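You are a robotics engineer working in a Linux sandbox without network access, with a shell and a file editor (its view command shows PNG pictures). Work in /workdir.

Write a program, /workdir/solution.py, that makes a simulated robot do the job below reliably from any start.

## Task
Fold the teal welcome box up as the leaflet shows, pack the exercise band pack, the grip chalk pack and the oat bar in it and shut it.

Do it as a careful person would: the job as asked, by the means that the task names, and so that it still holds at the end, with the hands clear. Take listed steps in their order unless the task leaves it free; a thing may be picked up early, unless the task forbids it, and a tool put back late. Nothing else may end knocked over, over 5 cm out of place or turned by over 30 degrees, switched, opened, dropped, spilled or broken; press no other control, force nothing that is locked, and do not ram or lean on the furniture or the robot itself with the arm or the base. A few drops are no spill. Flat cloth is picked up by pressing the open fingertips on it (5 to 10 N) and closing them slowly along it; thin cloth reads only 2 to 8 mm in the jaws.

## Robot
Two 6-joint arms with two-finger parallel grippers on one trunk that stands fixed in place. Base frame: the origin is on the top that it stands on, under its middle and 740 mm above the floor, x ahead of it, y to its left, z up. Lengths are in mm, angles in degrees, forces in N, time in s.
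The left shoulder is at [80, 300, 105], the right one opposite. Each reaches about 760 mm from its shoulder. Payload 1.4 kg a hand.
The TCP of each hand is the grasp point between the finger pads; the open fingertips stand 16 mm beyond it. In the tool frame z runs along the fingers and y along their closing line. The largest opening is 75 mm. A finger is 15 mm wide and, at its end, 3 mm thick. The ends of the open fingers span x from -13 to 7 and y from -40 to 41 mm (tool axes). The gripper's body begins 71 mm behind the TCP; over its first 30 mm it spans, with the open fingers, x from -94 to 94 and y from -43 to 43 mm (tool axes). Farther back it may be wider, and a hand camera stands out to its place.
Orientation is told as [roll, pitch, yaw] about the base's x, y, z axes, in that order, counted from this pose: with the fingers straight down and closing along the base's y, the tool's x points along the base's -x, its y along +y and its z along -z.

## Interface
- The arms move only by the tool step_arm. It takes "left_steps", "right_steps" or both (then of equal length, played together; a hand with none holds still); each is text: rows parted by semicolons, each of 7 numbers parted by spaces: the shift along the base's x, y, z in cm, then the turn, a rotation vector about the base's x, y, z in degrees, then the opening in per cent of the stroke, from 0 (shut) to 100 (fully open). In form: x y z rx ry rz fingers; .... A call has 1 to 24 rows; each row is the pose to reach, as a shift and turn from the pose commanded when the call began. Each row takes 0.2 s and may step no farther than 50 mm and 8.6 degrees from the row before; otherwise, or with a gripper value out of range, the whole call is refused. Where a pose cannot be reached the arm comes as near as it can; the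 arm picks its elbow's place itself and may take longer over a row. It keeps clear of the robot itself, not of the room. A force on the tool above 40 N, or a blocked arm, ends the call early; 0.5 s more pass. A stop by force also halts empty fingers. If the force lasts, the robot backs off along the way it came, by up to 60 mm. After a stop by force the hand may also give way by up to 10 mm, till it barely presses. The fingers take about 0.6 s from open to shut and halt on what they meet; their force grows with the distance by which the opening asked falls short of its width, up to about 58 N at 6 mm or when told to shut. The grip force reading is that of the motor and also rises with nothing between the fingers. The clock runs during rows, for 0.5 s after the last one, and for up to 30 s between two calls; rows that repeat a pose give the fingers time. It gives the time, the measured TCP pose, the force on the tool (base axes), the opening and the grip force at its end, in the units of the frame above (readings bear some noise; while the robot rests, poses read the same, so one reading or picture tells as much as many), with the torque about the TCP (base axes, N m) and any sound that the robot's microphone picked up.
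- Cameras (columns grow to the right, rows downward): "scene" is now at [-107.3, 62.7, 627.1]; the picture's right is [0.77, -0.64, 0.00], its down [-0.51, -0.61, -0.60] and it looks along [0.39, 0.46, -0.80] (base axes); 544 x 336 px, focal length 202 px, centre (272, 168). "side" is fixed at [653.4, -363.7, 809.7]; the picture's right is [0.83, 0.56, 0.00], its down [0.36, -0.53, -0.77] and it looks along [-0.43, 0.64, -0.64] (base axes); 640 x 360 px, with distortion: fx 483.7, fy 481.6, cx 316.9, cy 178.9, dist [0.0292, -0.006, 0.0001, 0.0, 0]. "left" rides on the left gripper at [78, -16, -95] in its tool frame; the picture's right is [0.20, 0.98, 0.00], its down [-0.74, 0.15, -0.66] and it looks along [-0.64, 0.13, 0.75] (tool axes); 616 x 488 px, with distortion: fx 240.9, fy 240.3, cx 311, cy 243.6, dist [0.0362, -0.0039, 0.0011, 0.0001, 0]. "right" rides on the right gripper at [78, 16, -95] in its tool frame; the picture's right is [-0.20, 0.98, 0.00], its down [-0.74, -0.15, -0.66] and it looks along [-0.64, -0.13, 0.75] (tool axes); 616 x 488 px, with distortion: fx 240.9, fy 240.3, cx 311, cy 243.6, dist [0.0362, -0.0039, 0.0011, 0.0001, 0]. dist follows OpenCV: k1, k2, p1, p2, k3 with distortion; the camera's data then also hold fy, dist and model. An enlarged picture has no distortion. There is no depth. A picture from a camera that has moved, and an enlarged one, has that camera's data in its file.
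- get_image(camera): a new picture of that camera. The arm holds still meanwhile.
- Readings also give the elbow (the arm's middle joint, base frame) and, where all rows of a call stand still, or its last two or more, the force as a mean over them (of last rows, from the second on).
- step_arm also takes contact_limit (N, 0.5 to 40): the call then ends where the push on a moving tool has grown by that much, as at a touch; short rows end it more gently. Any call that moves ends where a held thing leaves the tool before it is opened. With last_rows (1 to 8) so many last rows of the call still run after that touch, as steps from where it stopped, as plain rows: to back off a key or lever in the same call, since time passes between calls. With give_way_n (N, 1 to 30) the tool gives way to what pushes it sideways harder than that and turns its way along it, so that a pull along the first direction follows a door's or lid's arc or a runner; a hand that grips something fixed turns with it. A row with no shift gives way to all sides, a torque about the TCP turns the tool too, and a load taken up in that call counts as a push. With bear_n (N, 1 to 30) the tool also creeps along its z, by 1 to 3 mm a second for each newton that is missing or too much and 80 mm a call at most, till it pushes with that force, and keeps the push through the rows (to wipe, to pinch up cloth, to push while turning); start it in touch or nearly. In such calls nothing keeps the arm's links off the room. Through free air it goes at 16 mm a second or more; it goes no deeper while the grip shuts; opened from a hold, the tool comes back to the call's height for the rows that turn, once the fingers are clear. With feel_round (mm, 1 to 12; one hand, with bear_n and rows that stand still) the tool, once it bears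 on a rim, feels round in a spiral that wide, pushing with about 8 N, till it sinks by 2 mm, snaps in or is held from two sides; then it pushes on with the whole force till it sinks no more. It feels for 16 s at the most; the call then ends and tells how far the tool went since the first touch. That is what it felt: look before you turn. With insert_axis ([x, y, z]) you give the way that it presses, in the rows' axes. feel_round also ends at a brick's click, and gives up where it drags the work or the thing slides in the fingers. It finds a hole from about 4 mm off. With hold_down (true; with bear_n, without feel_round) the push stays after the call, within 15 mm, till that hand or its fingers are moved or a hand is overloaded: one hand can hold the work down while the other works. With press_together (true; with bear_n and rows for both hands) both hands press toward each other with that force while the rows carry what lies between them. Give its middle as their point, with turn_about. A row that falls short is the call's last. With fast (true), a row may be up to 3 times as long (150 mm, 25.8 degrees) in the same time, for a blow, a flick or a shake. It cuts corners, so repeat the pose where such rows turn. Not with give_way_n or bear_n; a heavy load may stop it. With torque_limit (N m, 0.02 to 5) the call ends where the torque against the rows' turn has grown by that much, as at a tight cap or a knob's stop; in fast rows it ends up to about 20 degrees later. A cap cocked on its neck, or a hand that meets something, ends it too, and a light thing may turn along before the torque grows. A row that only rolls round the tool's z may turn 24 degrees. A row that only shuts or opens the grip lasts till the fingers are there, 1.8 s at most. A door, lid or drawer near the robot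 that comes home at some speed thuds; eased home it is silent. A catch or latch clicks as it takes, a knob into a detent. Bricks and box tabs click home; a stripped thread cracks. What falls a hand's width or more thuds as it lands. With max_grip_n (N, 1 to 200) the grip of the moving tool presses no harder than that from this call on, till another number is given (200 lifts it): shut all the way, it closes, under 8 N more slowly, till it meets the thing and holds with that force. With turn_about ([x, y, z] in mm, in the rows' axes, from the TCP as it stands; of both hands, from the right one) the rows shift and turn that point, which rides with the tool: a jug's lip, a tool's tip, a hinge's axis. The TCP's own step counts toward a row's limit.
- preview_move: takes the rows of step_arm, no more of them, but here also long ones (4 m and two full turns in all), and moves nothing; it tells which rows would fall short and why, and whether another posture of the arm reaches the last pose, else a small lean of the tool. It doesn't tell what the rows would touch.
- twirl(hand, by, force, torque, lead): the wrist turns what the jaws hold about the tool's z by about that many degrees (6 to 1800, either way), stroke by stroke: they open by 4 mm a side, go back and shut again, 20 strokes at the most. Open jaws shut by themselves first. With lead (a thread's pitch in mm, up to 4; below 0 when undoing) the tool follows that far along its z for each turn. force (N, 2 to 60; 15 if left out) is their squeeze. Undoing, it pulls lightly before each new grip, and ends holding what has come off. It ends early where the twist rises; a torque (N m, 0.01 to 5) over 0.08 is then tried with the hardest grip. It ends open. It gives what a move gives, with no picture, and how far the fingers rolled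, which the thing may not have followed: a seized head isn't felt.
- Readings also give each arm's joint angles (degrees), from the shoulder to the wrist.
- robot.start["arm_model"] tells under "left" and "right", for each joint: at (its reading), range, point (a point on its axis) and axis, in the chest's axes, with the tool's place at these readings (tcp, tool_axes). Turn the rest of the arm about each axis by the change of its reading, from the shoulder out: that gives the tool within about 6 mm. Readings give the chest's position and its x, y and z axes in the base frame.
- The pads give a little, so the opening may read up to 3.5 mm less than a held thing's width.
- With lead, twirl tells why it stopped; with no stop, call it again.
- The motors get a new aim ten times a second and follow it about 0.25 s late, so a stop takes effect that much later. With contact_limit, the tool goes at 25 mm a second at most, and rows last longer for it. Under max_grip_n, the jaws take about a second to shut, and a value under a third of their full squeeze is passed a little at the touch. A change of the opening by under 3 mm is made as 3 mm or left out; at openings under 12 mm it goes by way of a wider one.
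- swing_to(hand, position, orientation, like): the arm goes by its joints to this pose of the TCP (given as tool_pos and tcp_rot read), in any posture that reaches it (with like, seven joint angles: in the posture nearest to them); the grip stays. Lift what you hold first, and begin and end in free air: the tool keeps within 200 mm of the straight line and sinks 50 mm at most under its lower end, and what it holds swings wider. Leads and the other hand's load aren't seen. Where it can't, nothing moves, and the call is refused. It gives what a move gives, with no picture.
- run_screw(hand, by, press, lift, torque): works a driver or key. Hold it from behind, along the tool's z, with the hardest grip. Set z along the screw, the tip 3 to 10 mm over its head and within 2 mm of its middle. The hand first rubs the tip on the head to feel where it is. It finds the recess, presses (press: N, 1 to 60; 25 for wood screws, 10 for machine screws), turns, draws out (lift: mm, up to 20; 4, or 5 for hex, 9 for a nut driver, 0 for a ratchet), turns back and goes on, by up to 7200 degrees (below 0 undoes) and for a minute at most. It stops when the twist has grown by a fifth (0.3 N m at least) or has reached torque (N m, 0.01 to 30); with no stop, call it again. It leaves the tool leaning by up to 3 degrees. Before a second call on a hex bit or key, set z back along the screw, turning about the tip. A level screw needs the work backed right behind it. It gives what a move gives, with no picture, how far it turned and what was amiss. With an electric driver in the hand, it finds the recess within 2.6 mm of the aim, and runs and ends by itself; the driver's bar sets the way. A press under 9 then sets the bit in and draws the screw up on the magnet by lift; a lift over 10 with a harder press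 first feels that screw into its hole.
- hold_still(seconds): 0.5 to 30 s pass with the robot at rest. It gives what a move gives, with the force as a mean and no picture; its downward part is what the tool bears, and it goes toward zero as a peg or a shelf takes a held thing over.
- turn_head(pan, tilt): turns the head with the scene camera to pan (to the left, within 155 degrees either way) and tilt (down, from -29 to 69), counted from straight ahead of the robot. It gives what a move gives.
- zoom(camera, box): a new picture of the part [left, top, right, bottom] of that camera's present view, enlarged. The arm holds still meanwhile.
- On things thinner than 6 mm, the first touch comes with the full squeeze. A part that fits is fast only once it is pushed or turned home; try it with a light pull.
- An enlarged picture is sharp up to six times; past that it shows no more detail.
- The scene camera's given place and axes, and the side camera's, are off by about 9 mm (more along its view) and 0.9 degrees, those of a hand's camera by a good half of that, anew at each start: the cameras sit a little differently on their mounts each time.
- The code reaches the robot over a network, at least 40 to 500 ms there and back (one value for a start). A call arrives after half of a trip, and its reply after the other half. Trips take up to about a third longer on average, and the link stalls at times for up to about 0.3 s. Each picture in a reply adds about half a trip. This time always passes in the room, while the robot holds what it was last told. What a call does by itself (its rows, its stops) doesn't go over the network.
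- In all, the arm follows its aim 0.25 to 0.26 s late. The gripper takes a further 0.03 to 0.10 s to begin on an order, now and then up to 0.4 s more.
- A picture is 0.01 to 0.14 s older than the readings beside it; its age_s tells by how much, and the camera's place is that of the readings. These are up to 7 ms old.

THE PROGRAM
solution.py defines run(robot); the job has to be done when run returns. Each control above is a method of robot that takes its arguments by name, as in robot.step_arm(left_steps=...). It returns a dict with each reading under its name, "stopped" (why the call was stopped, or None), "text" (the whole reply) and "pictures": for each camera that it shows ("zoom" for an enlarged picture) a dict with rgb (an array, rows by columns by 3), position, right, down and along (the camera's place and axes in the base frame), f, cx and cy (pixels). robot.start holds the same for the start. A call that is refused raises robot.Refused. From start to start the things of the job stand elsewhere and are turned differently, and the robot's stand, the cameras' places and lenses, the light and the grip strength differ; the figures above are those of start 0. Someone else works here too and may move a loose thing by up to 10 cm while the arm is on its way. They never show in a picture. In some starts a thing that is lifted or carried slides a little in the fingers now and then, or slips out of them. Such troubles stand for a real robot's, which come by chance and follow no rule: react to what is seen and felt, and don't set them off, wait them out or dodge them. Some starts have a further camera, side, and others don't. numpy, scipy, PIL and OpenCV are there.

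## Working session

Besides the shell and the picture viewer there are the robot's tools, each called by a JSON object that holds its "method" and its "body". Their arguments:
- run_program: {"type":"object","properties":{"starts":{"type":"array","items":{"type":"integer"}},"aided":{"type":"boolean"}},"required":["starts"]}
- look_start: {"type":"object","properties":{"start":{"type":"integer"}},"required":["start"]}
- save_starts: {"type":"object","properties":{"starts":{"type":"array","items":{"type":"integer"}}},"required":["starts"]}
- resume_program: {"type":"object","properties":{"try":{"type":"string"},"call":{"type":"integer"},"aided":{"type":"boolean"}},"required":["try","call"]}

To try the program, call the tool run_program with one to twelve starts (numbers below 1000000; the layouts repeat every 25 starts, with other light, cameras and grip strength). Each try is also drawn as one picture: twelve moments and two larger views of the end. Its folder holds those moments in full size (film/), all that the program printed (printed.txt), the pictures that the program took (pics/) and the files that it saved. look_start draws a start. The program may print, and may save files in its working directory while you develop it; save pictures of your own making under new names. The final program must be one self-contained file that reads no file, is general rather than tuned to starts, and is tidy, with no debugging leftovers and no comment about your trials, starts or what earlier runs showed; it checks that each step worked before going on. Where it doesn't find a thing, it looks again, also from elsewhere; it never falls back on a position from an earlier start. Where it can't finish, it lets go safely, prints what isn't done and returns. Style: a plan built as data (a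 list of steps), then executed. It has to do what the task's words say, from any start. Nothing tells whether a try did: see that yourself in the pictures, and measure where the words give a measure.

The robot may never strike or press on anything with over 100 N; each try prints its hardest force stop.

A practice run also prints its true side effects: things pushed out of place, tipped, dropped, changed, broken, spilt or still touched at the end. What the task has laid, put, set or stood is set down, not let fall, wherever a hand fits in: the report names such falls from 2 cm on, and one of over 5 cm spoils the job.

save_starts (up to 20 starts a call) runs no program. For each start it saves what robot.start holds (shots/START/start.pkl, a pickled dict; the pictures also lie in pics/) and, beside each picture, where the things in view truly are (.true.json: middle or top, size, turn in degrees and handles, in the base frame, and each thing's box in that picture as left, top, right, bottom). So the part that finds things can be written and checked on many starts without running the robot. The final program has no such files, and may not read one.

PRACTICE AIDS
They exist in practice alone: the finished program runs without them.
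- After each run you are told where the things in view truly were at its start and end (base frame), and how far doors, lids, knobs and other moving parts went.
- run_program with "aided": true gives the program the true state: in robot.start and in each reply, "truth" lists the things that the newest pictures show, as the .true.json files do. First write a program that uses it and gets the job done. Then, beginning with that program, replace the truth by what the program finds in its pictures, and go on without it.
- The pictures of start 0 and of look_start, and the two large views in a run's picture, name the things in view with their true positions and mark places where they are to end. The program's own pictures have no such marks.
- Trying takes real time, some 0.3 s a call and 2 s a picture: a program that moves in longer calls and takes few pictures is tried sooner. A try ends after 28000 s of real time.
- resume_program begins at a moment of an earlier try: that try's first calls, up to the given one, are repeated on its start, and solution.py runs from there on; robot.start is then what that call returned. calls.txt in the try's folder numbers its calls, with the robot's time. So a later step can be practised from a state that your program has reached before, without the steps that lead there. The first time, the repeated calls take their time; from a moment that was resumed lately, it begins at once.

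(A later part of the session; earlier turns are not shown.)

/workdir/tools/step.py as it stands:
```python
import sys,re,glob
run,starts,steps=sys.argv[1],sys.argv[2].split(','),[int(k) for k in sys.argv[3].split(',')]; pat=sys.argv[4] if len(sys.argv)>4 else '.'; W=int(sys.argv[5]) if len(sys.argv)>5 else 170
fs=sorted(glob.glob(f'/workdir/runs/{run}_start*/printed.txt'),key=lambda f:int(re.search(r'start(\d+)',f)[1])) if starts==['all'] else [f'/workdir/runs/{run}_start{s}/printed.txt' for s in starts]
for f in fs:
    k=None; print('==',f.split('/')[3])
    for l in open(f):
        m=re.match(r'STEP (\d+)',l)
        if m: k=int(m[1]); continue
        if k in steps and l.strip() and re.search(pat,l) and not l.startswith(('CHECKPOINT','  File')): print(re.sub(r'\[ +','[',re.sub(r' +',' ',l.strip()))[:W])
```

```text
start 11: the program ran to its end; ended at 1259 s after 625 calls; force stops 1, the hardest at 40 N; side effects: none; picture: runs/064_start11/film.png
truly, at the start (base frame, mm): teal welcome box middle [215.0, 183.0, 2.0], turned 68.0 degrees; exercise band pack middle [48.0, 537.0, 17.0], turned 117.0 degrees; teal welcome box inside top [211.0, 184.0, 3.0], turned 68.0 degrees; grip chalk pack middle [131.0, 573.0, 17.0], turned 114.0 degrees; oat bar middle [209.0, 606.0, 16.0], turned 110.0 degrees; teal welcome box right front ear middle [331.0, 253.0, 2.0], turned to -0.0 degrees (shut 90.0, open 0.0); teal welcome box right inner wall middle [283.0, 351.0, 2.0], turned to 0.0 degrees (shut 90.0, open 0.0); teal welcome box right wall top middle [271.0, 322.0, 2.0], turned to 0.0 degrees (shut 90.0, open 0.0); teal welcome box right outer wall middle [259.0, 292.0, 2.0], turned to -0.0 degrees (shut 90.0, open 0.0); teal welcome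 box front wall middle [292.0, 152.0, 2.0], turned to 0.0 degrees (shut 90.0, open 0.0); teal welcome box right back ear middle [180.0, 314.0, 2.0], turned to 0.0 degrees (shut 90.0, open 0.0); teal welcome box back wall middle [138.0, 214.0, 2.0], turned to -0.0 degrees (shut 90.0, open 0.0); teal welcome box left front ear middle [250.0, 52.0, 2.0], turned to -0.0 degrees (shut 90.0, open 0.0); teal welcome box right lid wing middle [99.0, 335.0, 2.0], turned to 0.0 degrees (shut 90.0, open 0.0); teal welcome box left outer wall middle [171.0, 74.0, 2.0], turned to -0.0 degrees (shut 90.0, open 0.0); teal welcome box lid middle [63.0, 244.0, 2.0], turned to -0.0 degrees (shut 90.0, open 0.0)
truly, at the end (base frame, mm): teal welcome box middle [247.0, -1.0, 2.0], turned -91.0 degrees; exercise band pack middle [249.0, 0.0, 12.0], turned -90.0 degrees; teal welcome box inside top [251.0, -1.0, 3.0], turned -91.0 degrees; grip chalk pack middle [248.0, 1.0, 29.0], turned -91.0 degrees; oat bar middle [251.0, 3.0, 45.0], turned -91.0 degrees; teal welcome box right wall top middle [246.0, -87.0, 59.0], turned to 91.8 degrees (shut 90.0, open 0.0); teal welcome box right outer wall middle [246.0, -90.0, 31.0], turned to 89.5 degrees (shut 90.0, open 0.0); teal welcome box right back ear middle [276.0, -87.0, 29.0], turned to 90.0 degrees (shut 90.0, open 0.0); teal welcome box right front ear middle [215.0, -86.0, 29.0], turned to 90.0 degrees (shut 90.0, open 0.0); teal welcome box right inner wall middle [246.0, -83.0, 31.0], turned to 87.5 degrees (shut 90.0, open 0.0); teal welcome box left wall top middle [249.0, 84.0, 60.0], turned to 87.4 degrees (shut 90.0, open 0.0); teal welcome box left outer wall middle [249.0, 87.0, 31.0], turned to 89.5 degrees (shut 90.0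, open 0.0); teal welcome box left front ear middle [218.0, 84.0, 29.0], turned to 89.5 degrees (shut 90.0, open 0.0); teal welcome box right lid wing middle [247.0, -76.0, 36.0], turned to 97.6 degrees (shut 90.0, open 0.0); welcome box board middle [135.0, 575.0, 4.0], turned 113.0 degrees; teal welcome box left inner wall middle [249.0, 80.0, 31.0], turned to 91.9 degrees (shut 90.0, open 0.0)
truly, parts that move: teal welcome box right front ear turns from 90 (shut) to 0 (open) degrees: -0 at the start, -8.2 to 159.1 on the way, 90 at the end; teal welcome box right inner wall turns from 90 (shut) to 0 (open) degrees: 0 at the start, 0 to 106.2 on the way, 87.5 at the end; teal welcome box right wall top turns from 90 (shut) to 0 (open) degrees: 0 at the start, 0 to 98.3 on the way, 91.8 at the end; teal welcome box right outer wall turns from 90 (shut) to 0 (open) degrees: -0 at the start, -0 to 90.5 on the way, 89.5 at the end; teal welcome box front wall turns from 90 (shut) to 0 (open) degrees: 0 at the start, 0 to 140.4 on the way, 89.3 at the end; teal welcome box right back ear turns from 90 (shut) to 0 (open) degrees: 0 at the start, 0 to 159.1 on the way, 90 at the end; teal welcome box back wall turns from 90 (shut) to 0 (open) degrees: -0 at the start, -0 to 130.7 on the way, 91.1 at the end; teal welcome box left front ear turns from 90 (shut) to 0 (open) degrees: -0 at the start, -8.2 to 155.1 on the way, 89.5 at the end
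                                                                                                                                                                                                                                                                                                                                                                                                                                                                                                                                                                                                                                                                                                                                                                                                                                                                                                                                                                                                                                                                                                                                                                                                                                                                                                                                                                                                                                                                                                                                                                                                                                                                                                                                                                                                                                                                                                                                                                                                                                                                                                                                                                                                                                      
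11#517 box 250,2,2 y0 t0 bw= | 12#563 box 247,2,2 y0 t0 bw? | 13#581 box 248,-1,2 y-1 t0 b | 14#625 box 247,-1,2 y-1 t0 b
box 247,-1,2 y-1 t0 bw?=91 fw?=89 lbe?=90 lfe=90 liw=92 llw?=102 low=90 lwt=87 l?=91 rbe=90 rfe=90 riw=88 rlw=98 row=90 rwt=92 tf?=88 exerc [249.   0.  12.] y-90 t0 grip  [248.   1.  29.] y-91 t0 oat b [251.   3.  45.] y-91 t0

start 12: the program ran to its end; ended at 488 s after 222 calls; force stops 0; side effects: none; picture: runs/064_start12/film.png
truly, at the start (base frame, mm): teal welcome box middle [199.0, 216.0, 2.0], turned 103.0 degrees; exercise band pack middle [18.0, 498.0, 17.0], turned 106.0 degrees; teal welcome box inside top [195.0, 215.0, 3.0], turned 103.0 degrees; grip chalk pack middle [105.0, 517.0, 17.0], turned 103.0 degrees; oat bar middle [188.0, 536.0, 16.0], turned 99.0 degrees; teal welcome box front wall middle [280.0, 235.0, 2.0], turned to 0.0 degrees (shut 90.0, open 0.0); teal welcome box right front ear middle [253.0, 341.0, 2.0], turned to -0.0 degrees (shut 90.0, open 0.0); teal welcome box left front ear middle [304.0, 129.0, 2.0], turned to -0.0 degrees (shut 90.0, open 0.0); teal welcome box right outer wall middle [172.0, 330.0, 2.0], turned to -0.0 degrees (shut 90.0, open 0.0); teal welcome box right wall top middle [164.0, 362.0, 2.0], turned to 0.0 degrees (shut 90.0, open 0.0); teal welcome box left outer wall middle [227.0, 102.0, 2.0], turned to -0.0 degrees (shut 90.0, open 0.0); teal welcome box right inner wall middle [157.0, 393.0, 2.0], turned to 0.0 degrees (shut 90.0, open 0.0); teal welcome box left wall top middle [234.0, 70.0, 2.0], turned to 0.0 degrees (shut 90.0, open 0.0); teal welcome box back wall middle [118.0, 197.0, 2.0], turned to -0.0 degrees (shut 90.0, open 0.0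); teal welcome box left inner wall middle [242.0, 39.0, 2.0], turned to 0.0 degrees (shut 90.0, open 0.0); teal welcome box right back ear middle [95.0, 302.0, 2.0], turned to 0.0 degrees (shut 90.0, open 0.0)
truly, at the end (base frame, mm): teal welcome box middle [277.0, -1.0, 2.0], turned -91.0 degrees; exercise band pack middle [18.0, 498.0, 17.0], turned 106.0 degrees; teal welcome box inside top [281.0, -1.0, 3.0], turned -91.0 degrees; grip chalk pack middle [105.0, 517.0, 17.0], turned 103.0 degrees; oat bar middle [188.0, 536.0, 16.0], turned 99.0 degrees; teal welcome box right inner wall middle [275.0, -183.0, 2.0], turned to -0.0 degrees (shut 90.0, open 0.0); teal welcome box left inner wall middle [279.0, 180.0, 3.0], turned to 0.2 degrees (shut 90.0, open 0.0); teal welcome box right wall top middle [275.0, -151.0, 2.0], turned to -0.0 degrees (shut 90.0, open 0.0); teal welcome box left wall top middle [278.0, 148.0, 2.0], turned to -0.2 degrees (shut 90.0, open 0.0); teal welcome box right front ear middle [218.0, -109.0, 29.0], turned to -0.8 degrees (shut 90.0, open 0.0); teal welcome box left front ear middle [220.0, 108.0, 29.0], turned to -0.9 degrees (shut 90.0, open 0.0); welcome box board middle [110.0, 518.0, 4.0], turned 103.0 degrees; teal welcome box right outer wall middle [275.0, -119.0, 2.0], turned to 0.5 degrees (shut 90.0, open 0.0); teal welcome box left outer wall middle [278.0, 116.0, 2.0], turned to 0.7 degrees (shut 90.0, open 0.0); teal welcome box right back ear middle [341.0, -111.0, 27.0], turned to -0.7 degrees (shut 90.0, open 0.0); teal welcome box left back ear middle [321.0, 82.0, 36.0], turned to 92.4 degrees (shut 90.0, open 0.0)
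truly, parts that move: teal welcome box front wall turns from 90 (shut) to 0 (open) degrees: 0 at the start, 0 to 140.8 on the way, 83.7 at the end; teal welcome box right front ear turns from 90 (shut) to 0 (open) degrees: -0 at the start, -9.5 to 0.3 on the way, -0.8 at the end; teal welcome box left front ear turns from 90 (shut) to 0 (open) degrees: -0 at the start, -9.5 to 0.4 on the way, -0.9 at the end; teal welcome box right outer wall turns from 90 (shut) to 0 (open) degrees: -0 at the start, -0 to 0.8 on the way, 0.5 at the end; teal welcome box right wall top turns from 90 (shut) to 0 (open) degrees: 0 at the start, 0 to 0 on the way, -0 at the end; teal welcome box left outer wall turns from 90 (shut) to 0 (open) degrees: -0 at the start, -0.6 to 1.1 on the way, 0.7 at the end; teal welcome box right inner wall turns from 90 (shut) to 0 (open) degrees: 0 at the start, 0 to 0 on the way, -0 at the end; teal welcome box left wall top turns from 90 (shut) to 0 (open) degrees: 0 at the start, -0.3 to 0.3 on the way, -0.2 at the end
                                                                                                                                                                                                                                                                                                                                                                                                                                                                                                                                                                                                                                                                                                                                                                                                                                                                                                                                                                                                                                                                                                                                                                                                                                                                                                                                                                                               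                                                                                                                                                                                                                                                                                                                                                                                                                                                                                                                                                                                                                                                                                                                                                                                                                                                                                         
2#123 box 278,34,2 y-88 t0  | 3#188 box 309,28,2 y-89 t0  | FAILED 4 fold the left ears in: the left front ear is not folded far enough | 4#222 box 277,-1,2 y-1 t0 b
box 277,-1,2 y-1 t0 bw?=66 fw?=84 lbe=92 exerc [ 18. 498.  17.] y106 t0 grip  [105. 517.  17.] y103 t0 oat b [188. 536.  16.] y99 t0
```

```bash
cd /workdir; python3 tools/step.py 064 all 1,2 'moved' 190 | grep -v '^==' ; python3 tools/step.py 064 1,12 4,5 'seen' 200; python3 tools/step.py 064 2,4,9,6,3,8 6 'seat|ajar|let go|above|press|SOUND' 200 | sed -E 's/box [0-9,-]+ y-?[0-9]+ t[0-9]+//; s/(lbe|lfe|rbe|rfe|llw|rlw)\??=[0-9-]+ ?//g'
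```

```text
left 16 moved [-0.1 0.8 -0. ] cost 59 [-1.6 -1.7 6.2 0.1 -0. -0. -0.1 0.7 0.5 1.4 0.2 1.3 -6.6 -0.3 -1.2 -0.1 -1. 0. ] box 271,38,2 y-99 t0
right 30 moved [0. -0. 0.] cost 106 [-7.8 -3.7 1. -0.4 -0.3 0.4 0.4 0.2 0.2 -0.6 1.1 0.7 -12.6 0.6 -1.4 0.2 -0.4 0.1] box 271,38,2 y-99 t0
left 17 moved [-0.1 0.1 0. ] cost 90 [9.5 -6.4 -7.3 0.2 0.5 0.1 -0.4 0.7 0.8 0.6 -2.2 -0.3 0.2 0.7 -0.9 -0.1 -1.2 0.1] box 275,33,2 y-90 t0
right 31 moved [-0. -0. 0.] cost 131 [0.8 2.6 -0.4 -0.6 0. 0.5 0.4 0.5 0.8 -1.1 1.6 4.6 -7.3 -2. 0.1 0.3 -0.9 0.1] box 275,33,2 y-90 t0
left 16 moved [0.1 1.2 -0. ] cost 74 [6.3 4.7 0.2 0.1 -0.1 1. -0.1 0.3 0.5 -1.8 -0.5 2.5 -14.2 0.7 1.8 -0.1 -0.4 0. ] box 274,47,2 y-94 t0
right 30 moved [-0.1 0. -0. ] cost 131 [-1.3 0.6 -6. 0.5 -0.1 0.1 0.1 0.9 0.5 -3.6 0.4 0.4 -14.4 0.8 1.5 0.1 -1. 0. ] box 274,47,2 y-94 t0
left 16 moved [0.1 0. -0. ] cost 90 [3.1 -2.7 1.1 -0.1 0. 0.2 0.1 0.3 1. -3.9 -2. 0.6 -9.4 -0.9 0.8 0.3 -1. -0. ] box 264,32,2 y-90 t0
right 30 moved [0. -0.1 0. ] cost 123 [-1.4 2.5 3.3 -0.1 -0.1 -0.1 -0.1 0.2 0.7 0.5 1.6 2.4 -1.2 -1.3 0.3 0.3 -0.3 -0. ] box 264,32,2 y-90 t0
left 16 moved [0.6 2.4 -0. ] cost 98 [0.1 2.4 0.5 -0. -0.2 -0. 0.6 0.7 0.4 1.2 0.7 -1. -4.8 -0. -1.4 -0.2 -0.8 -0.1] box 258,34,2 y-99 t0
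raise Trouble("the flat box moved while it was measured")
<run_path>.Trouble: the flat box moved while it was measured
0#1 box 226,240,2 y-165 t | FAILED 1 measure the left arm on the flat box: the flat box moved while it was measured | 1#70 box 258,34,2 y-99 t0
left 15 moved [-0.3 1.2 -0. ] cost 86 [5.8 -0.8 0.2 -0.1 -0.1 -0.1 0.2 0.4 1.4 2.1 0.7 4.7 6.5 -0.4 0.6 -0.3 -0.6 -0. ] box 274,31,2 y-98 t0
right 29 moved [-0. -0. -0.] cost 138 [-5.1 -4.4 4.7 -0.1 -0.1 -0.3 -0.4 0.2 0.1 1.6 -1.4 -1.2 -3.1 -0.6 -1.9 0. -0.1 -0.1] box 274,31,2 y-98 t0
left 16 moved [-0.1 0.3 -0. ] cost 87 [2.2 -0.4 -6.8 -0.1 -0.3 -0.4 -0.2 0.6 0. 0.9 -1.7 -0. -0.5 0.2 -1.6 0. -0.7 0. ] box 280,31,2 y-93 t0
right 30 moved [0.1 -0. -0. ] cost 125 [1.4 4.5 0.5 -0.1 -0.3 0.1 -0.2 0.2 0.9 -1.3 -1.1 -0.6 -6.5 -1.2 0.5 0. -0.7 -0. ] box 280,31,2 y-93 t0
left 16 moved [-0. 0.4 0. ] cost 188 [-3.1 2.2 7.8 0.2 0.5 -0.4 -0.9 1.3 0.5 4. -1.6 -1.9 0.3 0.8 -2.8 0. -1.5 0.2] box 266,24,2 y-92 t0
right 30 moved [-0. -0. -0.] cost 232 [-1.8 -1.3 -2.1 0.2 -0.3 0.4 0.4 0.6 0.3 -1.8 -0.9 -1.8 -14.7 0.1 0.3 0.1 -0.7 0.1] box 266,24,2 y-92 t0
left 15 moved [0.6 0.4 -0. ] cost 63 [7.2 5.9 3.9 -0.5 -0.2 -0.1 -0.2 0.4 0.5 -0.7 -1.7 -3.9 -2.2 -0.1 0.5 -0.1 -0.4 0. ] box 273,19,2 y-94 t0
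right 27 moved [0. -0. -0.] cost 107 [-4.3 3. 2.3 0.1 0.2 -0.2 -0.5 0.4 0.8 3. 0.6 0.9 7.1 1.8 -2.4 0.3 -0.6 -0.1] box 273,19,2 y-94 t0
left 17 moved [-0.1 0. 0. ] cost 124 [8.7 3. -7.6 -0.3 -0.1 0.2 0. 0.3 0.4 -5.1 -2. 1.3 -16. 0.1 1.6 0.3 -0.6 -0. ] box 272,37,2 y-89 t0
right 31 moved [-0. 0. -0.] cost 166 [-3.3 -0.9 0.1 -0.4 -0.3 0.1 -0.3 0.4 0.4 -1.1 1.1 -2.2 -6.4 0.9 0.8 0.2 -0.4 -0.1] box 272,37,2 y-89 t0
left 18 moved [-0.1 0.1 0. ] cost 110 [3. -3.1 -0.1 -0. 0.8 0.1 -0.2 -0.2 0.1 -2.9 -2.6 1.7 -11.1 1. 0.8 0.2 0. 0. ] box 271,28,2 y-90 t0
right 32 moved [0. -0.1 0. ] cost 169 [0.8 -1.8 -1.1 -0. -0.3 -0. 0. 0.3 0.5 3.5 1.8 1.1 6.8 -1.6 -3.6 0.5 -0.4 -0. ] box 271,28,2 y-90 t0
left 14 moved [0.1 0.1 0. ] cost 97 [4. 2.4 -4.6 -0.6 -0.6 -0. 0.5 0.5 0.7 -1.7 1.1 -0.9 -7.8 0.4 1.6 -0. -0.7 -0.1] box 278,34,2 y-88 t0
right 26 moved [0. -0. -0.] cost 165 [-2.1 -0.6 1.1 0.1 -0.8 0.4 -0.4 0. 1.1 -1.8 -1.1 -1.8 -7.6 1.2 0.6 0.2 -0.5 -0.1] box 278,34,2 y-88 t0
== 064_start1
seen #188 [263.8 -1.9 -0.8] 303/366 f=83(0.3,70/72) b=72(0.6,2/2) l=0(1.0,2/4) t=1(3.0,6/48) | box 276,-3,2 y-1 t0 bw?=71 fw?=83
seen #195 [264. -1.6 -0.8] 230/286 f=83(0.3,71/72) b=72(0.3,1/1) lbe=-0(1.5,18/18) lfe=-1(0.8,19/21) [129, 129, 144, 144, 144, 160, 168, 167, 182] | box 276,-3,2 y-1 t0 bw=71 fw=83
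seen #206 [264.1 -1.4 -0.8] 218/291 f=83(0.3,70/72) b=69(0.4,1/3) lbe=95(0.7,11/11) lfe=-1(0.7,21/21) [138, 137, 155, 111, 110, 129, 107, 106, 121] | box 277,-3,2 y-1 t0 bw=68 fw=83 lbe=93
seen #220 [264. -1.6 -0.8] 300/372 f=77(0.3,67/72) b=69(0.3,4/4) lbe=94(0.6,12/12) lfe=94(1.0,9/9) [238, 228, 222, 205, 192, 190, 199, 186, 182] | box 277,-2,2 y-1 t0 bw?=68 fw?=77 lbe?=93 lfe=92
seen #226 [264.2 -1.9 -0.8] 235/291 f=77(0.3,69/72) b=69(0.4,1/1) rbe=-1(1.6,19/19) rfe=-1(0.7,21/21) [128, 130, 147, 137, 139, 160, 164, 166, 187] | box 277,-2,2 y-1 t0 bw=68 fw=77 lbe=93 lfe=92
seen #237 [264.3 -2. -0.8] 212/290 f=77(0.3,71/72) b=67(0.4,1/2) rbe=88(12.0,0/14) rfe=-1(0.7,21/21) [127, 125, 145, 117, 119, 137, 111, 113, 132] | box 277,-2,2 y-1 t0 bw=66 fw=77 lbe=93 lfe=92 rbe=9
seen #251 [264.3 -1.8 -0.9] 291/372 f=77(0.3,69/73) b=67(0.3,10/14) rbe=88(12.0,0/0) rfe=46(11.9,0/8) [220, 222, 220, 211, 198, 197, 206, 193, 192] | box 277,-3,2 y-1 t0 bw?=66 fw?=76 lbe?=93 lfe=92 r
== 064_start12
seen #197 [270.7 -0.6 -0.8] 246/364 f=84(0.3,50/72) b=74(0.6,1/2) l=-1(1.0,2/4) t=0(3.0,6/48) | box 276,-2,2 y-1 t0 bw?=72 fw?=84
seen #206 [271. 0.2 -0.9] 168/282 f=83(0.3,48/72) b=74(0.3,0/1) lbe=1(1.6,18/18) lfe=-1(0.8,18/21) [29, 18, 33, 42, 36, 49, 63, 56, 71] | box 276,-2,2 y-1 t0 bw=72 fw=84
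seen #217 [271.4 0.4 -0.9] 133/279 f=83(0.4,45/71) b=68(0.5,0/4) lbe=95(0.8,11/12) lfe=100(1.4,3/10) [8, 3, 3, -6, -10, -12, -9, -14, -13] | box 277,-1,2 y-1 t0 bw=66 fw=84 lbe=92
seen #221 [271. -0.5 -0.8] 243/374 f=84(0.3,43/72) b=67(0.4,2/6) lbe=93(0.7,12/14) lfe=-0(0.9,17/20) [118, 114, 131, 90, 85, 103, 88, 80, 99] | box 277,-1,2 y-1 t0 bw?=66 fw?=84 lbe=92
== 064_start2
seat 8 #316 l[-6.9 87.4 15.3] F[-0.6 -0.1 2.7] g9.0  bw=85 fw=84 liw=111 low=90 lwt=69 l=4 
seat 15 #318 l[-8.4 88. 14.3] F[-0.1 -0.2 8.3] g9.0  bw=85 fw=84 liw=111 low=90 lwt=69 l=4 
seat 22 #320 l[-9.9 87.2 14. ] F[0.3 -1.3 12.5] g9.0  bw=85 fw=84 liw=110 low=90 lwt=70 l=4 
ajar #323 l[-8.5 87.9 13.1] F[-0.8 2.2 -0.9] g13.9  bw=85 fw=84 liw=107 low=90 lwt=70 l=4 
let go #326 l[-43. 85.4 68.8] F[1.5 0.6 -1.6] g40.0  bw=85 fw=84 liw=108 low=90 lwt=70 l=5 
above #336 l[-0.7 82.5 70.7] F[-0.7 0.3 0.4] g0.0  bw=85 fw=84 liw=108 low=90 lwt=70 
press 4 #338 l[-2.6 85.1 62.2] F[-2.2 -1.6 8.6] g0.0  bw=85 fw=84 liw=107 low=90 lwt=70 
press 9 #340 l[-3.4 84.1 61.5] F[-2.5 -1.7 14.6] g0.0  bw=85 fw=84 liw=107 low=90 lwt=70 
press 15 #342 l[-3.7 84.2 60.6] F[-2.8 -2. 20.7] g0.0  bw=85 fw=84 liw=106 low=90 lwt=71 
press 21 #344 l[-5.4 85.8 57.3] F[-2.6 -0.2 24.3] g0.0  bw=85 fw=84 liw=106 low=90 lwt=71 
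press 27 #346 l[-6.2 85.8 55.2] F[-2.4 -0.2 28.2] g0.0  bw=85 fw=84 liw=106 low=90 lwt=71 
== 064_start4
seat 8 #306 l[-8.1 84.7 15.5] F[-0.1 1.2 1.6] g8.6  bw=85 fw=84 liw=111 low=90 lwt=69 l=4 
seat 15 #308 l[-9.1 85.4 15. ] F[0.3 2.3 8.9] g8.6  bw=85 fw=84 liw=111 low=90 lwt=69 l=4 
seat 22 #310 l[-10.4 86.8 13.6] F[0.4 2.5 16.4] g8.6  bw=85 fw=84 liw=111 low=90 lwt=69 l=4 
ajar #313 l[-8.8 85.3 11.1] F[-0.6 2. 0.5] g13.7  bw=85 fw=84 liw=107 low=90 lwt=70 l=4 
let go #316 l[-43.8 82.9 66. ] F[0.4 0.7 -1.4] g39.5  bw=85 fw=84 liw=108 low=90 lwt=70 l=4 
above #325 l[0.7 83.4 70.2] F[0.5 -3.2 1.3] g0.0  bw=85 fw=84 liw=108 low=90 lwt=70 
press 4 #327 l[-1.9 86.8 62.5] F[-1.9 -0.6 8.1] g0.0  bw=85 fw=84 liw=107 low=90 lwt=70 
press 9 #329 l[-3.4 85.5 61.5] F[-2.9 1. 12.9] g0.0  bw=82 fw=84 liw=107 low=90 lwt=70 
press 15 #331 l[-3. 86. 61.] F[-2.9 1. 19.4] g0.0  bw=82 fw=84 liw=107 low=90 lwt=70 
press 21 #333 l[-3.8 86.2 59. ] F[-1.9 0.6 24.7] g0.0  bw=82 fw=84 liw=107 low=90 lwt=71 
press 27 #335 l[-5.4 88.1 55.7] F[-1.8 2.1 28.9] g0.0  bw=82 fw=84 liw=107 low=90 lwt=71 
== 064_start9
seat 8 #317 l[-6.8 87.3 13.3] F[-0.1 0.5 3.1] g8.6  bw=86 fw=84 liw=110 low=90 lwt=70 l=4 
seat 15 #319 l[-8.2 88.3 12.7] F[0.6 -0.1 6.6] g8.6  bw=86 fw=84 liw=110 low=90 lwt=70 l=4 
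seat 22 #321 l[-9.1 89.2 11.5] F[-0.8 -1.7 14.5] g8.6  bw=86 fw=84 liw=110 low=90 lwt=70 l=4 
ajar #324 l[-8.2 88.4 9.7] F[-1.2 1.4 -0.6] g13.6  bw=86 fw=84 liw=108 low=90 lwt=70 l=4 
let go #327 l[-43.6 89. 61.8] F[2. 1.1 -1. ] g39.7  bw=86 fw=84 liw=109 low=90 lwt=70 l=4 
above #335 l[0.1 82.5 69.5] F[-0.3 -0.9 1.3] g0.0  bw=86 fw=84 liw=109 low=90 lwt=70 
press 4 #337 l[-2.9 83.7 61.7] F[-1.4 -1.2 9.7] g0.0  bw=86 fw=84 liw=109 low=90 lwt=70 
press 9 #339 l[-3.2 83. 61.5] F[-3. -0. 14.2] g0.0  bw=86 fw=84 liw=109 low=90 lwt=70 
press 15 #341 l[-3.5 82.9 60.9] F[-3. 0.1 20.2] g0.0  bw=86 fw=84 liw=108 low=90 lwt=70 
press 21 #343 l[-4.9 84.7 58.5] F[-3.3 -0. 25.2] g0.0  bw=86 fw=84 liw=108 low=90 lwt=70 
press 27 #345 l[-5.8 84.7 55.2] F[-3.4 0.3 29.2] g0.0  bw=86 fw=84 liw=108 low=90 lwt=70 
== 064_start6
seat 8 #312 l[-9. 84.4 15.4] F[0.6 -0.1 1.5] g8.6  bw=87 fw=84 liw=107 low=90 lwt=73 l=2 
seat 15 #314 l[-11. 84.9 13.7] F[1.2 0.9 9. ] g8.6  bw=87 fw=84 liw=107 low=90 lwt=73 l=2 
seat 22 #316 l[-12.7 84.7 12.2] F[-0.7 0.5 16.1] g8.6  bw=87 fw=84 liw=107 low=90 lwt=73 l=2 
ajar #319 l[-13.5 86.5 10.9] F[-1.8 2.2 0.7] g13.5  bw=87 fw=84 liw=102 low=90 lwt=77 l=2 
let go #322 l[-48.7 86.1 66. ] F[0.6 0.4 -2.5] g40.3  bw=87 fw=84 liw=102 low=90 lwt=77 l=2 
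== 064_start3
seat 8 #314 l[-12.8 86.9 6.4] F[2.5 -1.8 6.4] g9.0  bw=85 fw=84 liw=108 low=90 lwt=72 l=4 
seat 15 #316 l[-14.3 87.7 5.3] F[3.4 -0.7 14.9] g9.0  bw=85 fw=84 liw=108 low=90 lwt=72 l=4 
seat 22 #318 l[-16.1 89.8 3.6] F[2.3 -0.2 19.9] g9.0  bw=85 fw=84 liw=108 low=90 lwt=72 l=4 
ajar #321 l[-11.4 89.3 7.5] F[-0.8 1.9 1.2] g14.0  bw=85 fw=84 liw=105 low=90 lwt=75 l=4 
let go #324 l[-47.1 90.5 61.3] F[1. 0.3 -2.5] g39.8  bw=85 fw=84 liw=104 low=90 lwt=75 l=4 
above #333 l[-0.3 83. 69.1] F[-0.1 -0.9 0.8] g0.0  bw=85 fw=84 liw=104 low=90 lwt=75 
SOUND 334 heard: click, click
press 4 #335 l[-2.1 85.8 62. ] F[-2.8 -1.1 10. ] g0.0  bw=88 fw=88 liw=98 low=90 lwt=82 
press 9 #337 l[-2.9 84.5 61.2] F[-4.3 -0.6 13.7] g0.0  bw=88 fw=88 liw=96 low=90 lwt=85 
press 15 #339 l[-3.1 84.3 59.8] F[-3.4 -2. 20.6] g0.0  bw=88 fw=88 liw=90 low=90 lwt=90 
== 064_start8
seat 8 #336 l[-8.3 89.2 13.1] F[0.1 -0.7 2.9] g9.0  bw=87 fw=84 liw=104 low=90 lwt=76 l=3 
seat 15 #338 l[-10.4 88.7 12.1] F[1.6 -2.1 7.5] g9.0  bw=87 fw=84 liw=104 low=90 lwt=76 l=3 
seat 22 #340 l[-12.8 87.6 10.7] F[2.5 -3.3 12. ] g9.0  bw=87 fw=84 liw=104 low=90 lwt=76 l=3 
ajar #343 l[-15. 90.8 8. ] F[-1.2 1.5 -1.2] g14.1  bw=87 fw=84 liw=100 low=90 lwt=79 l=3 
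let go #346 l[-48.4 90.3 64.8] F[1.3 1.2 -2.4] g40.1  bw=87 fw=84 liw=100 low=90 lwt=79 l=3 
above #354 l[0.5 82.2 69.5] F[-0.9 -0.8 1.2] g0.0  bw=87 fw=84 liw=100 low=90 lwt=79 
SOUND 355 heard: click, click
press 4 #356 l[-4. 83.9 60.9] F[-1.1 -1.3 10.1] g0.0  bw=88 fw=88 liw=98 low=90 lwt=82 
press 9 #358 l[-4.4 83.3 60.2] F[-1.5 -0.5 12.3] g0.0  bw=88 fw=88 liw=97 low=90 lwt=82 
press 15 #360 l[-5.2 83. 58.5] F[-2.2 -1.2 17.6] g0.0  bw=88 fw=88 liw=92 low=90 lwt=89 
```

```bash
cd /workdir; cat >> tools/step.py <<'EOF'
EOF
cat > tools/s.sh <<'EOF'
#!/bin/bash
# s.sh run starts steps regex dropregex
python3 /workdir/tools/step.py "$1" "$2" "$3" "${4:-.}" 400 | sed -E "s/(${5:-lbe|lfe|rbe|rfe})\??=[0-9-]+( |$)//g; s/ t0//" | cut -c1-${6:-190}
EOF
chmod +x tools/s.sh; tools/s.sh 064 6 6 seen | tail -2; tools/s.sh 064 7,10 14 . 'lbe|lfe|rbe|rfe|liw|low|lwt|riw|row|rwt|bw|fw'; cat tools/pick.py
```

```text
seen #283 [264.3 -1.1 -0.3] 115/188 f=84(0.4,45/70) b=67(2.2,0/0) l=-2(2.8,1/2) | box 275,1,2 y0 bw?=67 fw=84 liw=22 low=80 lwt=64 
seen #327 [260.8 0.2 -0.8] 199/242 f=84(0.4,45/62) b=87(0.6,1/4) l=1(0.9,2/4) lw=52(6.0,0/0) lt=51(8.0,0/0) li=60(8.0,0/0) [161, 161, 162, 162, 151, 133] | box 271,1,2 y-1 bw=87 fw=84 liw=10
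== 064_start7
pinned #548 r[-23.7 85.9 58.3] F[0.8 0.8 20.9] g0.0 box 250,-2,2 y0 llw=98 rlw=98 tf=45
seen #549 [244.9 -3. 0.1] 204/227 l=-0(0.2,1/11) t=46(0.5,59/69) | box 250,-2,2 y0 llw=98 rlw=98 tf=45
touch #554 l[52.2 -20.2 204.3] F[2.9 -2.8 2.7] g60.0 box 250,-2,2 y0 llw=98 l=2 rlw=98 tf=46
sweep 9 f2.5 lag-4.4 #556 l[23.9 -18.1 180.6] F[3.2 -3.2 3.9] g60.0 box 250,-2,2 y0 llw=98 l=12 rlw=98 tf=62
sweep 12 f1.9 lag1.9 #558 l[20.8 -16.6 163. ] F[0.3 -1.1 5.4] g56.8 box 250,-2,2 y0 llw=98 l=13 rlw=98 tf=85
sweep 16 f2.3 lag0.8 #560 l[23.3 -16.5 145.5] F[-1.6 1.5 5.8] g51.0 box 250,-2,2 y0 llw=98 l=13 rlw=98 tf=111
sweep 19 f2.0 lag-1.3 #562 l[17.5 -15.2 125.8] F[1. -0.7 5.5] g43.2 box 250,-2,2 y0 llw=97 l=11 rlw=97 tf=128
sweep 37 f1.9 lag9.8 #564 l[11.4 -15.3 113.2] F[3.8 -3.3 3.6] g42.6 box 250,-2,2 y0 llw=97 l=17 rlw=97 tf=130
sweep 55 f3.0 lag14.5 #566 l[-1.4 -15.4 101.5] F[0.4 -2.5 5.4] g42.9 box 250,-2,2 y0 llw=97 l=32 rlw=97 tf=129
sweep 68 f4.8 lag12.0 #568 l[-7.7 -15. 84.7] F[0.1 -0.9 6.7] g42.9 box 250,-2,2 y0 llw=97 l=46 rlw=97 tf=131
sweep 72 f6.4 lag10.1 #570 l[-9. -14.6 78.3] F[0.6 -1.5 8.2] g43.2 box 250,-2,2 y0 llw=97 l=51 rlw=96 tf=132
sweep 72 f7.0 lag9.2 #572 l[-9.8 -15.1 77.5] F[-0.4 -1.3 8.1] g43.2 box 250,-2,2 y0 llw=97 l=52 rlw=96 tf=132
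sweep 76 f8.0 lag21.4 #574 l[-11.4 -15.6 92.7] F[-0.1 5.5 11.3] g63.2 box 250,-2,2 y0 llw=97 l=34 rlw=96 tf=106
STOP call 575 stopped in row 4 (left hand): the held thing left the tool; the commanded pose is now the
sweep 93 f10.0 lag6.8 #577 l[-15.7 -17.3 66.8] F[-0.9 1.1 3.3] g62.6 box 250,-2,2 y0 llw=97 l=73 rlw=96 tf=116
sweep 93 f10.0 lag4.1 #579 l[-20. -16.8 63.9] F[2.2 -0.7 12.6] g62.9 box 250,-2,2 y0 llw=97 l=75 rlw=96 tf=115
seen #585 [244.6 -3. -0. ] 151/200 l=92(0.4,47/62) t=90(10.0,0/0) [109, 58, 23] | box 250,-2,2 y0 llw?=97 l?=45 rlw=96 tf?=77
11#480 box 251,2,2 y0 bw= | 12#527 box 249,1,2 y0 t0 bw? | 13#541 box 250,-2,2 y0 t0 bw | 14#585 box 250,-2,2 y0 t0 bw
box 250,-2,2 y0 llw?=97 l?=45 rlw=96 tf?=77 exerc [251. -6. 12.] y-90 t0 grip [253. -2. 29.] y-89 t0 oat b [253. -4. 45.] y-90 t0
== 064_start10
pinned #556 r[-24.4 87.2 57.2] F[1.1 3.7 21.6] g0.0 box 252,-1,2 y0 llw=99 rlw=96 tf=47
seen #557 [250.9 -4. -0.8] 207/232 l=-1(0.2,4/11) t=47(0.5,63/68) | box 252,-1,2 y0 llw=99 rlw=96 tf=47
touch #563 l[49.5 -20.7 204.7] F[1.3 -2.5 2.9] g60.1 box 252,0,2 y0 llw=99 l=2 rlw=96 tf=47
sweep 9 f2.5 lag-3.5 #565 l[23. -20.9 181.9] F[3.5 -2.2 3.9] g60.0 box 252,0,2 y0 llw=99 l=11 rlw=96 tf=61
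sweep 12 f1.9 lag2.2 #567 l[20.3 -19.6 163.2] F[0.6 -0.1 4.5] g57.0 box 252,0,2 y0 llw=99 l=12 rlw=96 tf=86
sweep 16 f2.5 lag3.1 #569 l[24. -19.9 148.9] F[-0.7 -0.5 6.3] g51.0 box 252,0,2 y0 llw=99 l=11 rlw=96 tf=109
sweep 16 f3.3 lag-0.0 #571 l[25.9 -19.4 146.4] F[-0.9 -0. 4.5] g51.1 box 252,0,2 y0 llw=99 l=11 rlw=96 tf=113
sweep 19 f2.0 lag0.3 #573 l[14.3 -19.4 135.3] F[-0.3 1.2 8.9] g41.5 box 252,0,2 y0 llw=99 l=14 rlw=96 tf=116
sweep 37 f2.0 lag2.6 #575 l[-5.7 -19.9 119.4] F[-0.5 -1.5 6.6] g41.2 box 252,0,2 y0 llw=99 l=32 rlw=96 tf=116
sweep 55 f2.4 lag1.4 #577 l[-19.8 -19.7 95.6] F[-0.3 -2.6 3.3] g43.2 box 252,0,2 y0 llw=99 l=51 rlw=96 tf=116
sweep 68 f2.5 lag4.6 #579 l[-24.2 -20.3 80.6] F[-4.4 0.7 5.3] g42.4 box 252,0,2 y0 llw=99 l=64 rlw=96 tf=116
sweep 72 f3.2 lag1.6 #581 l[-25.3 -20.4 71.9] F[-4.4 0.4 5.9] g42.2 box 252,0,2 y0 llw=99 l=71 rlw=96 tf=116
sweep 76 f4.2 lag1.1 #583 l[-33.4 -18.9 77.2] F[0.1 2.3 1.5] g62.5 box 252,0,2 y0 llw=99 l=71 rlw=96 tf=102
sweep 93 f4.4 lag-1.8 #585 l[-37.4 -19.4 57.1] F[1.2 -0.1 4.6] g62.4 box 252,0,2 y0 llw=99 l=91 rlw=96 tf=88
seen #591 [250.7 -3.2 -0.9] 198/227 l=92(0.3,58/62) t=95(9.8,15/24) [173, 107, 25] | box 252,0,2 y0 llw?=99 l?=91 rlw=96 tf?=88
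11#490 box 254,0,2 y1 bw= | 12#534 box 252,0,2 y1 t0 bw? | 13#548 box 252,-1,2 y0 t0 bw | 14#591 box 252,0,2 y0 t0 bw?
box 252,0,2 y0 llw?=99 l?=91 rlw=96 tf?=88 exerc [254. 0. 12.] y-91 t0 grip [254. -1. 29.] y-90 t0 oat b [254. 3. 45.] y-91 t0
import sys,glob
from PIL import Image, ImageDraw
# pick.py cols width run_start:nums ...
cols,W=int(sys.argv[1]),int(sys.argv[2]); fs=[]
for a in sys.argv[3:]:
    r,ns=a.split(':'); r=r.replace('_','_start')
    for n in ns.split(','): fs+=[(a.split(':')[0]+' '+n,f) for f in sorted(glob.glob(f'/workdir/runs/{r}/pics/{int(n):03d}_*.png'))]
ims=[Image.open(f).convert('RGB') for _,f in fs]; ims=[i.resize((W,int(i.height*W/i.width)),Image.LANCZOS) for i in ims]
rows=[ims[i:i+cols] for i in range(0,len(ims),cols)]
im=Image.new('RGB',(W*min(cols,len(ims)),sum(max(i.height for i in r) for r in rows))); y=k=0
for r in rows:
    for j,i in enumerate(r): ImageDraw.Draw(i).text((3,3),fs[k][0],fill=(255,255,0)); k+=1; im.paste(i,(j*W,y))
    y+=max(i.height for i in r)
im.save('/workdir/tmp/m.png'); print(len(fs),im.size)
```

```bash
cd /workdir; ls; wc -l src/*.py; cat mk.sh; cat exp/full.py
```

```text
__pycache__
exp
mk.sh
old
pics
runs
shots
solution.py
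src
start0
tmp
tools
   100 src/a_geom.py
   282 src/b_arm.py
    29 src/box0.py
   332 src/c_vis.py
   250 src/d_cal.py
    64 src/dev.py
   100 src/e_act.py
   322 src/f_fold.py
   111 src/g_pack.py
   108 src/h_lid.py
   180 src/i_job.py
    94 src/lib0.py
    14 src/tips0.py
    37 src/vis0.py
  2023 total
#!/bin/bash
cd /workdir; cat src/[a-z]_*.py src/dev.py "$@" > solution.py && python3 -m py_compile solution.py
def run(robot):
    devrun(robot, verbose=(6, 7, 14))
```

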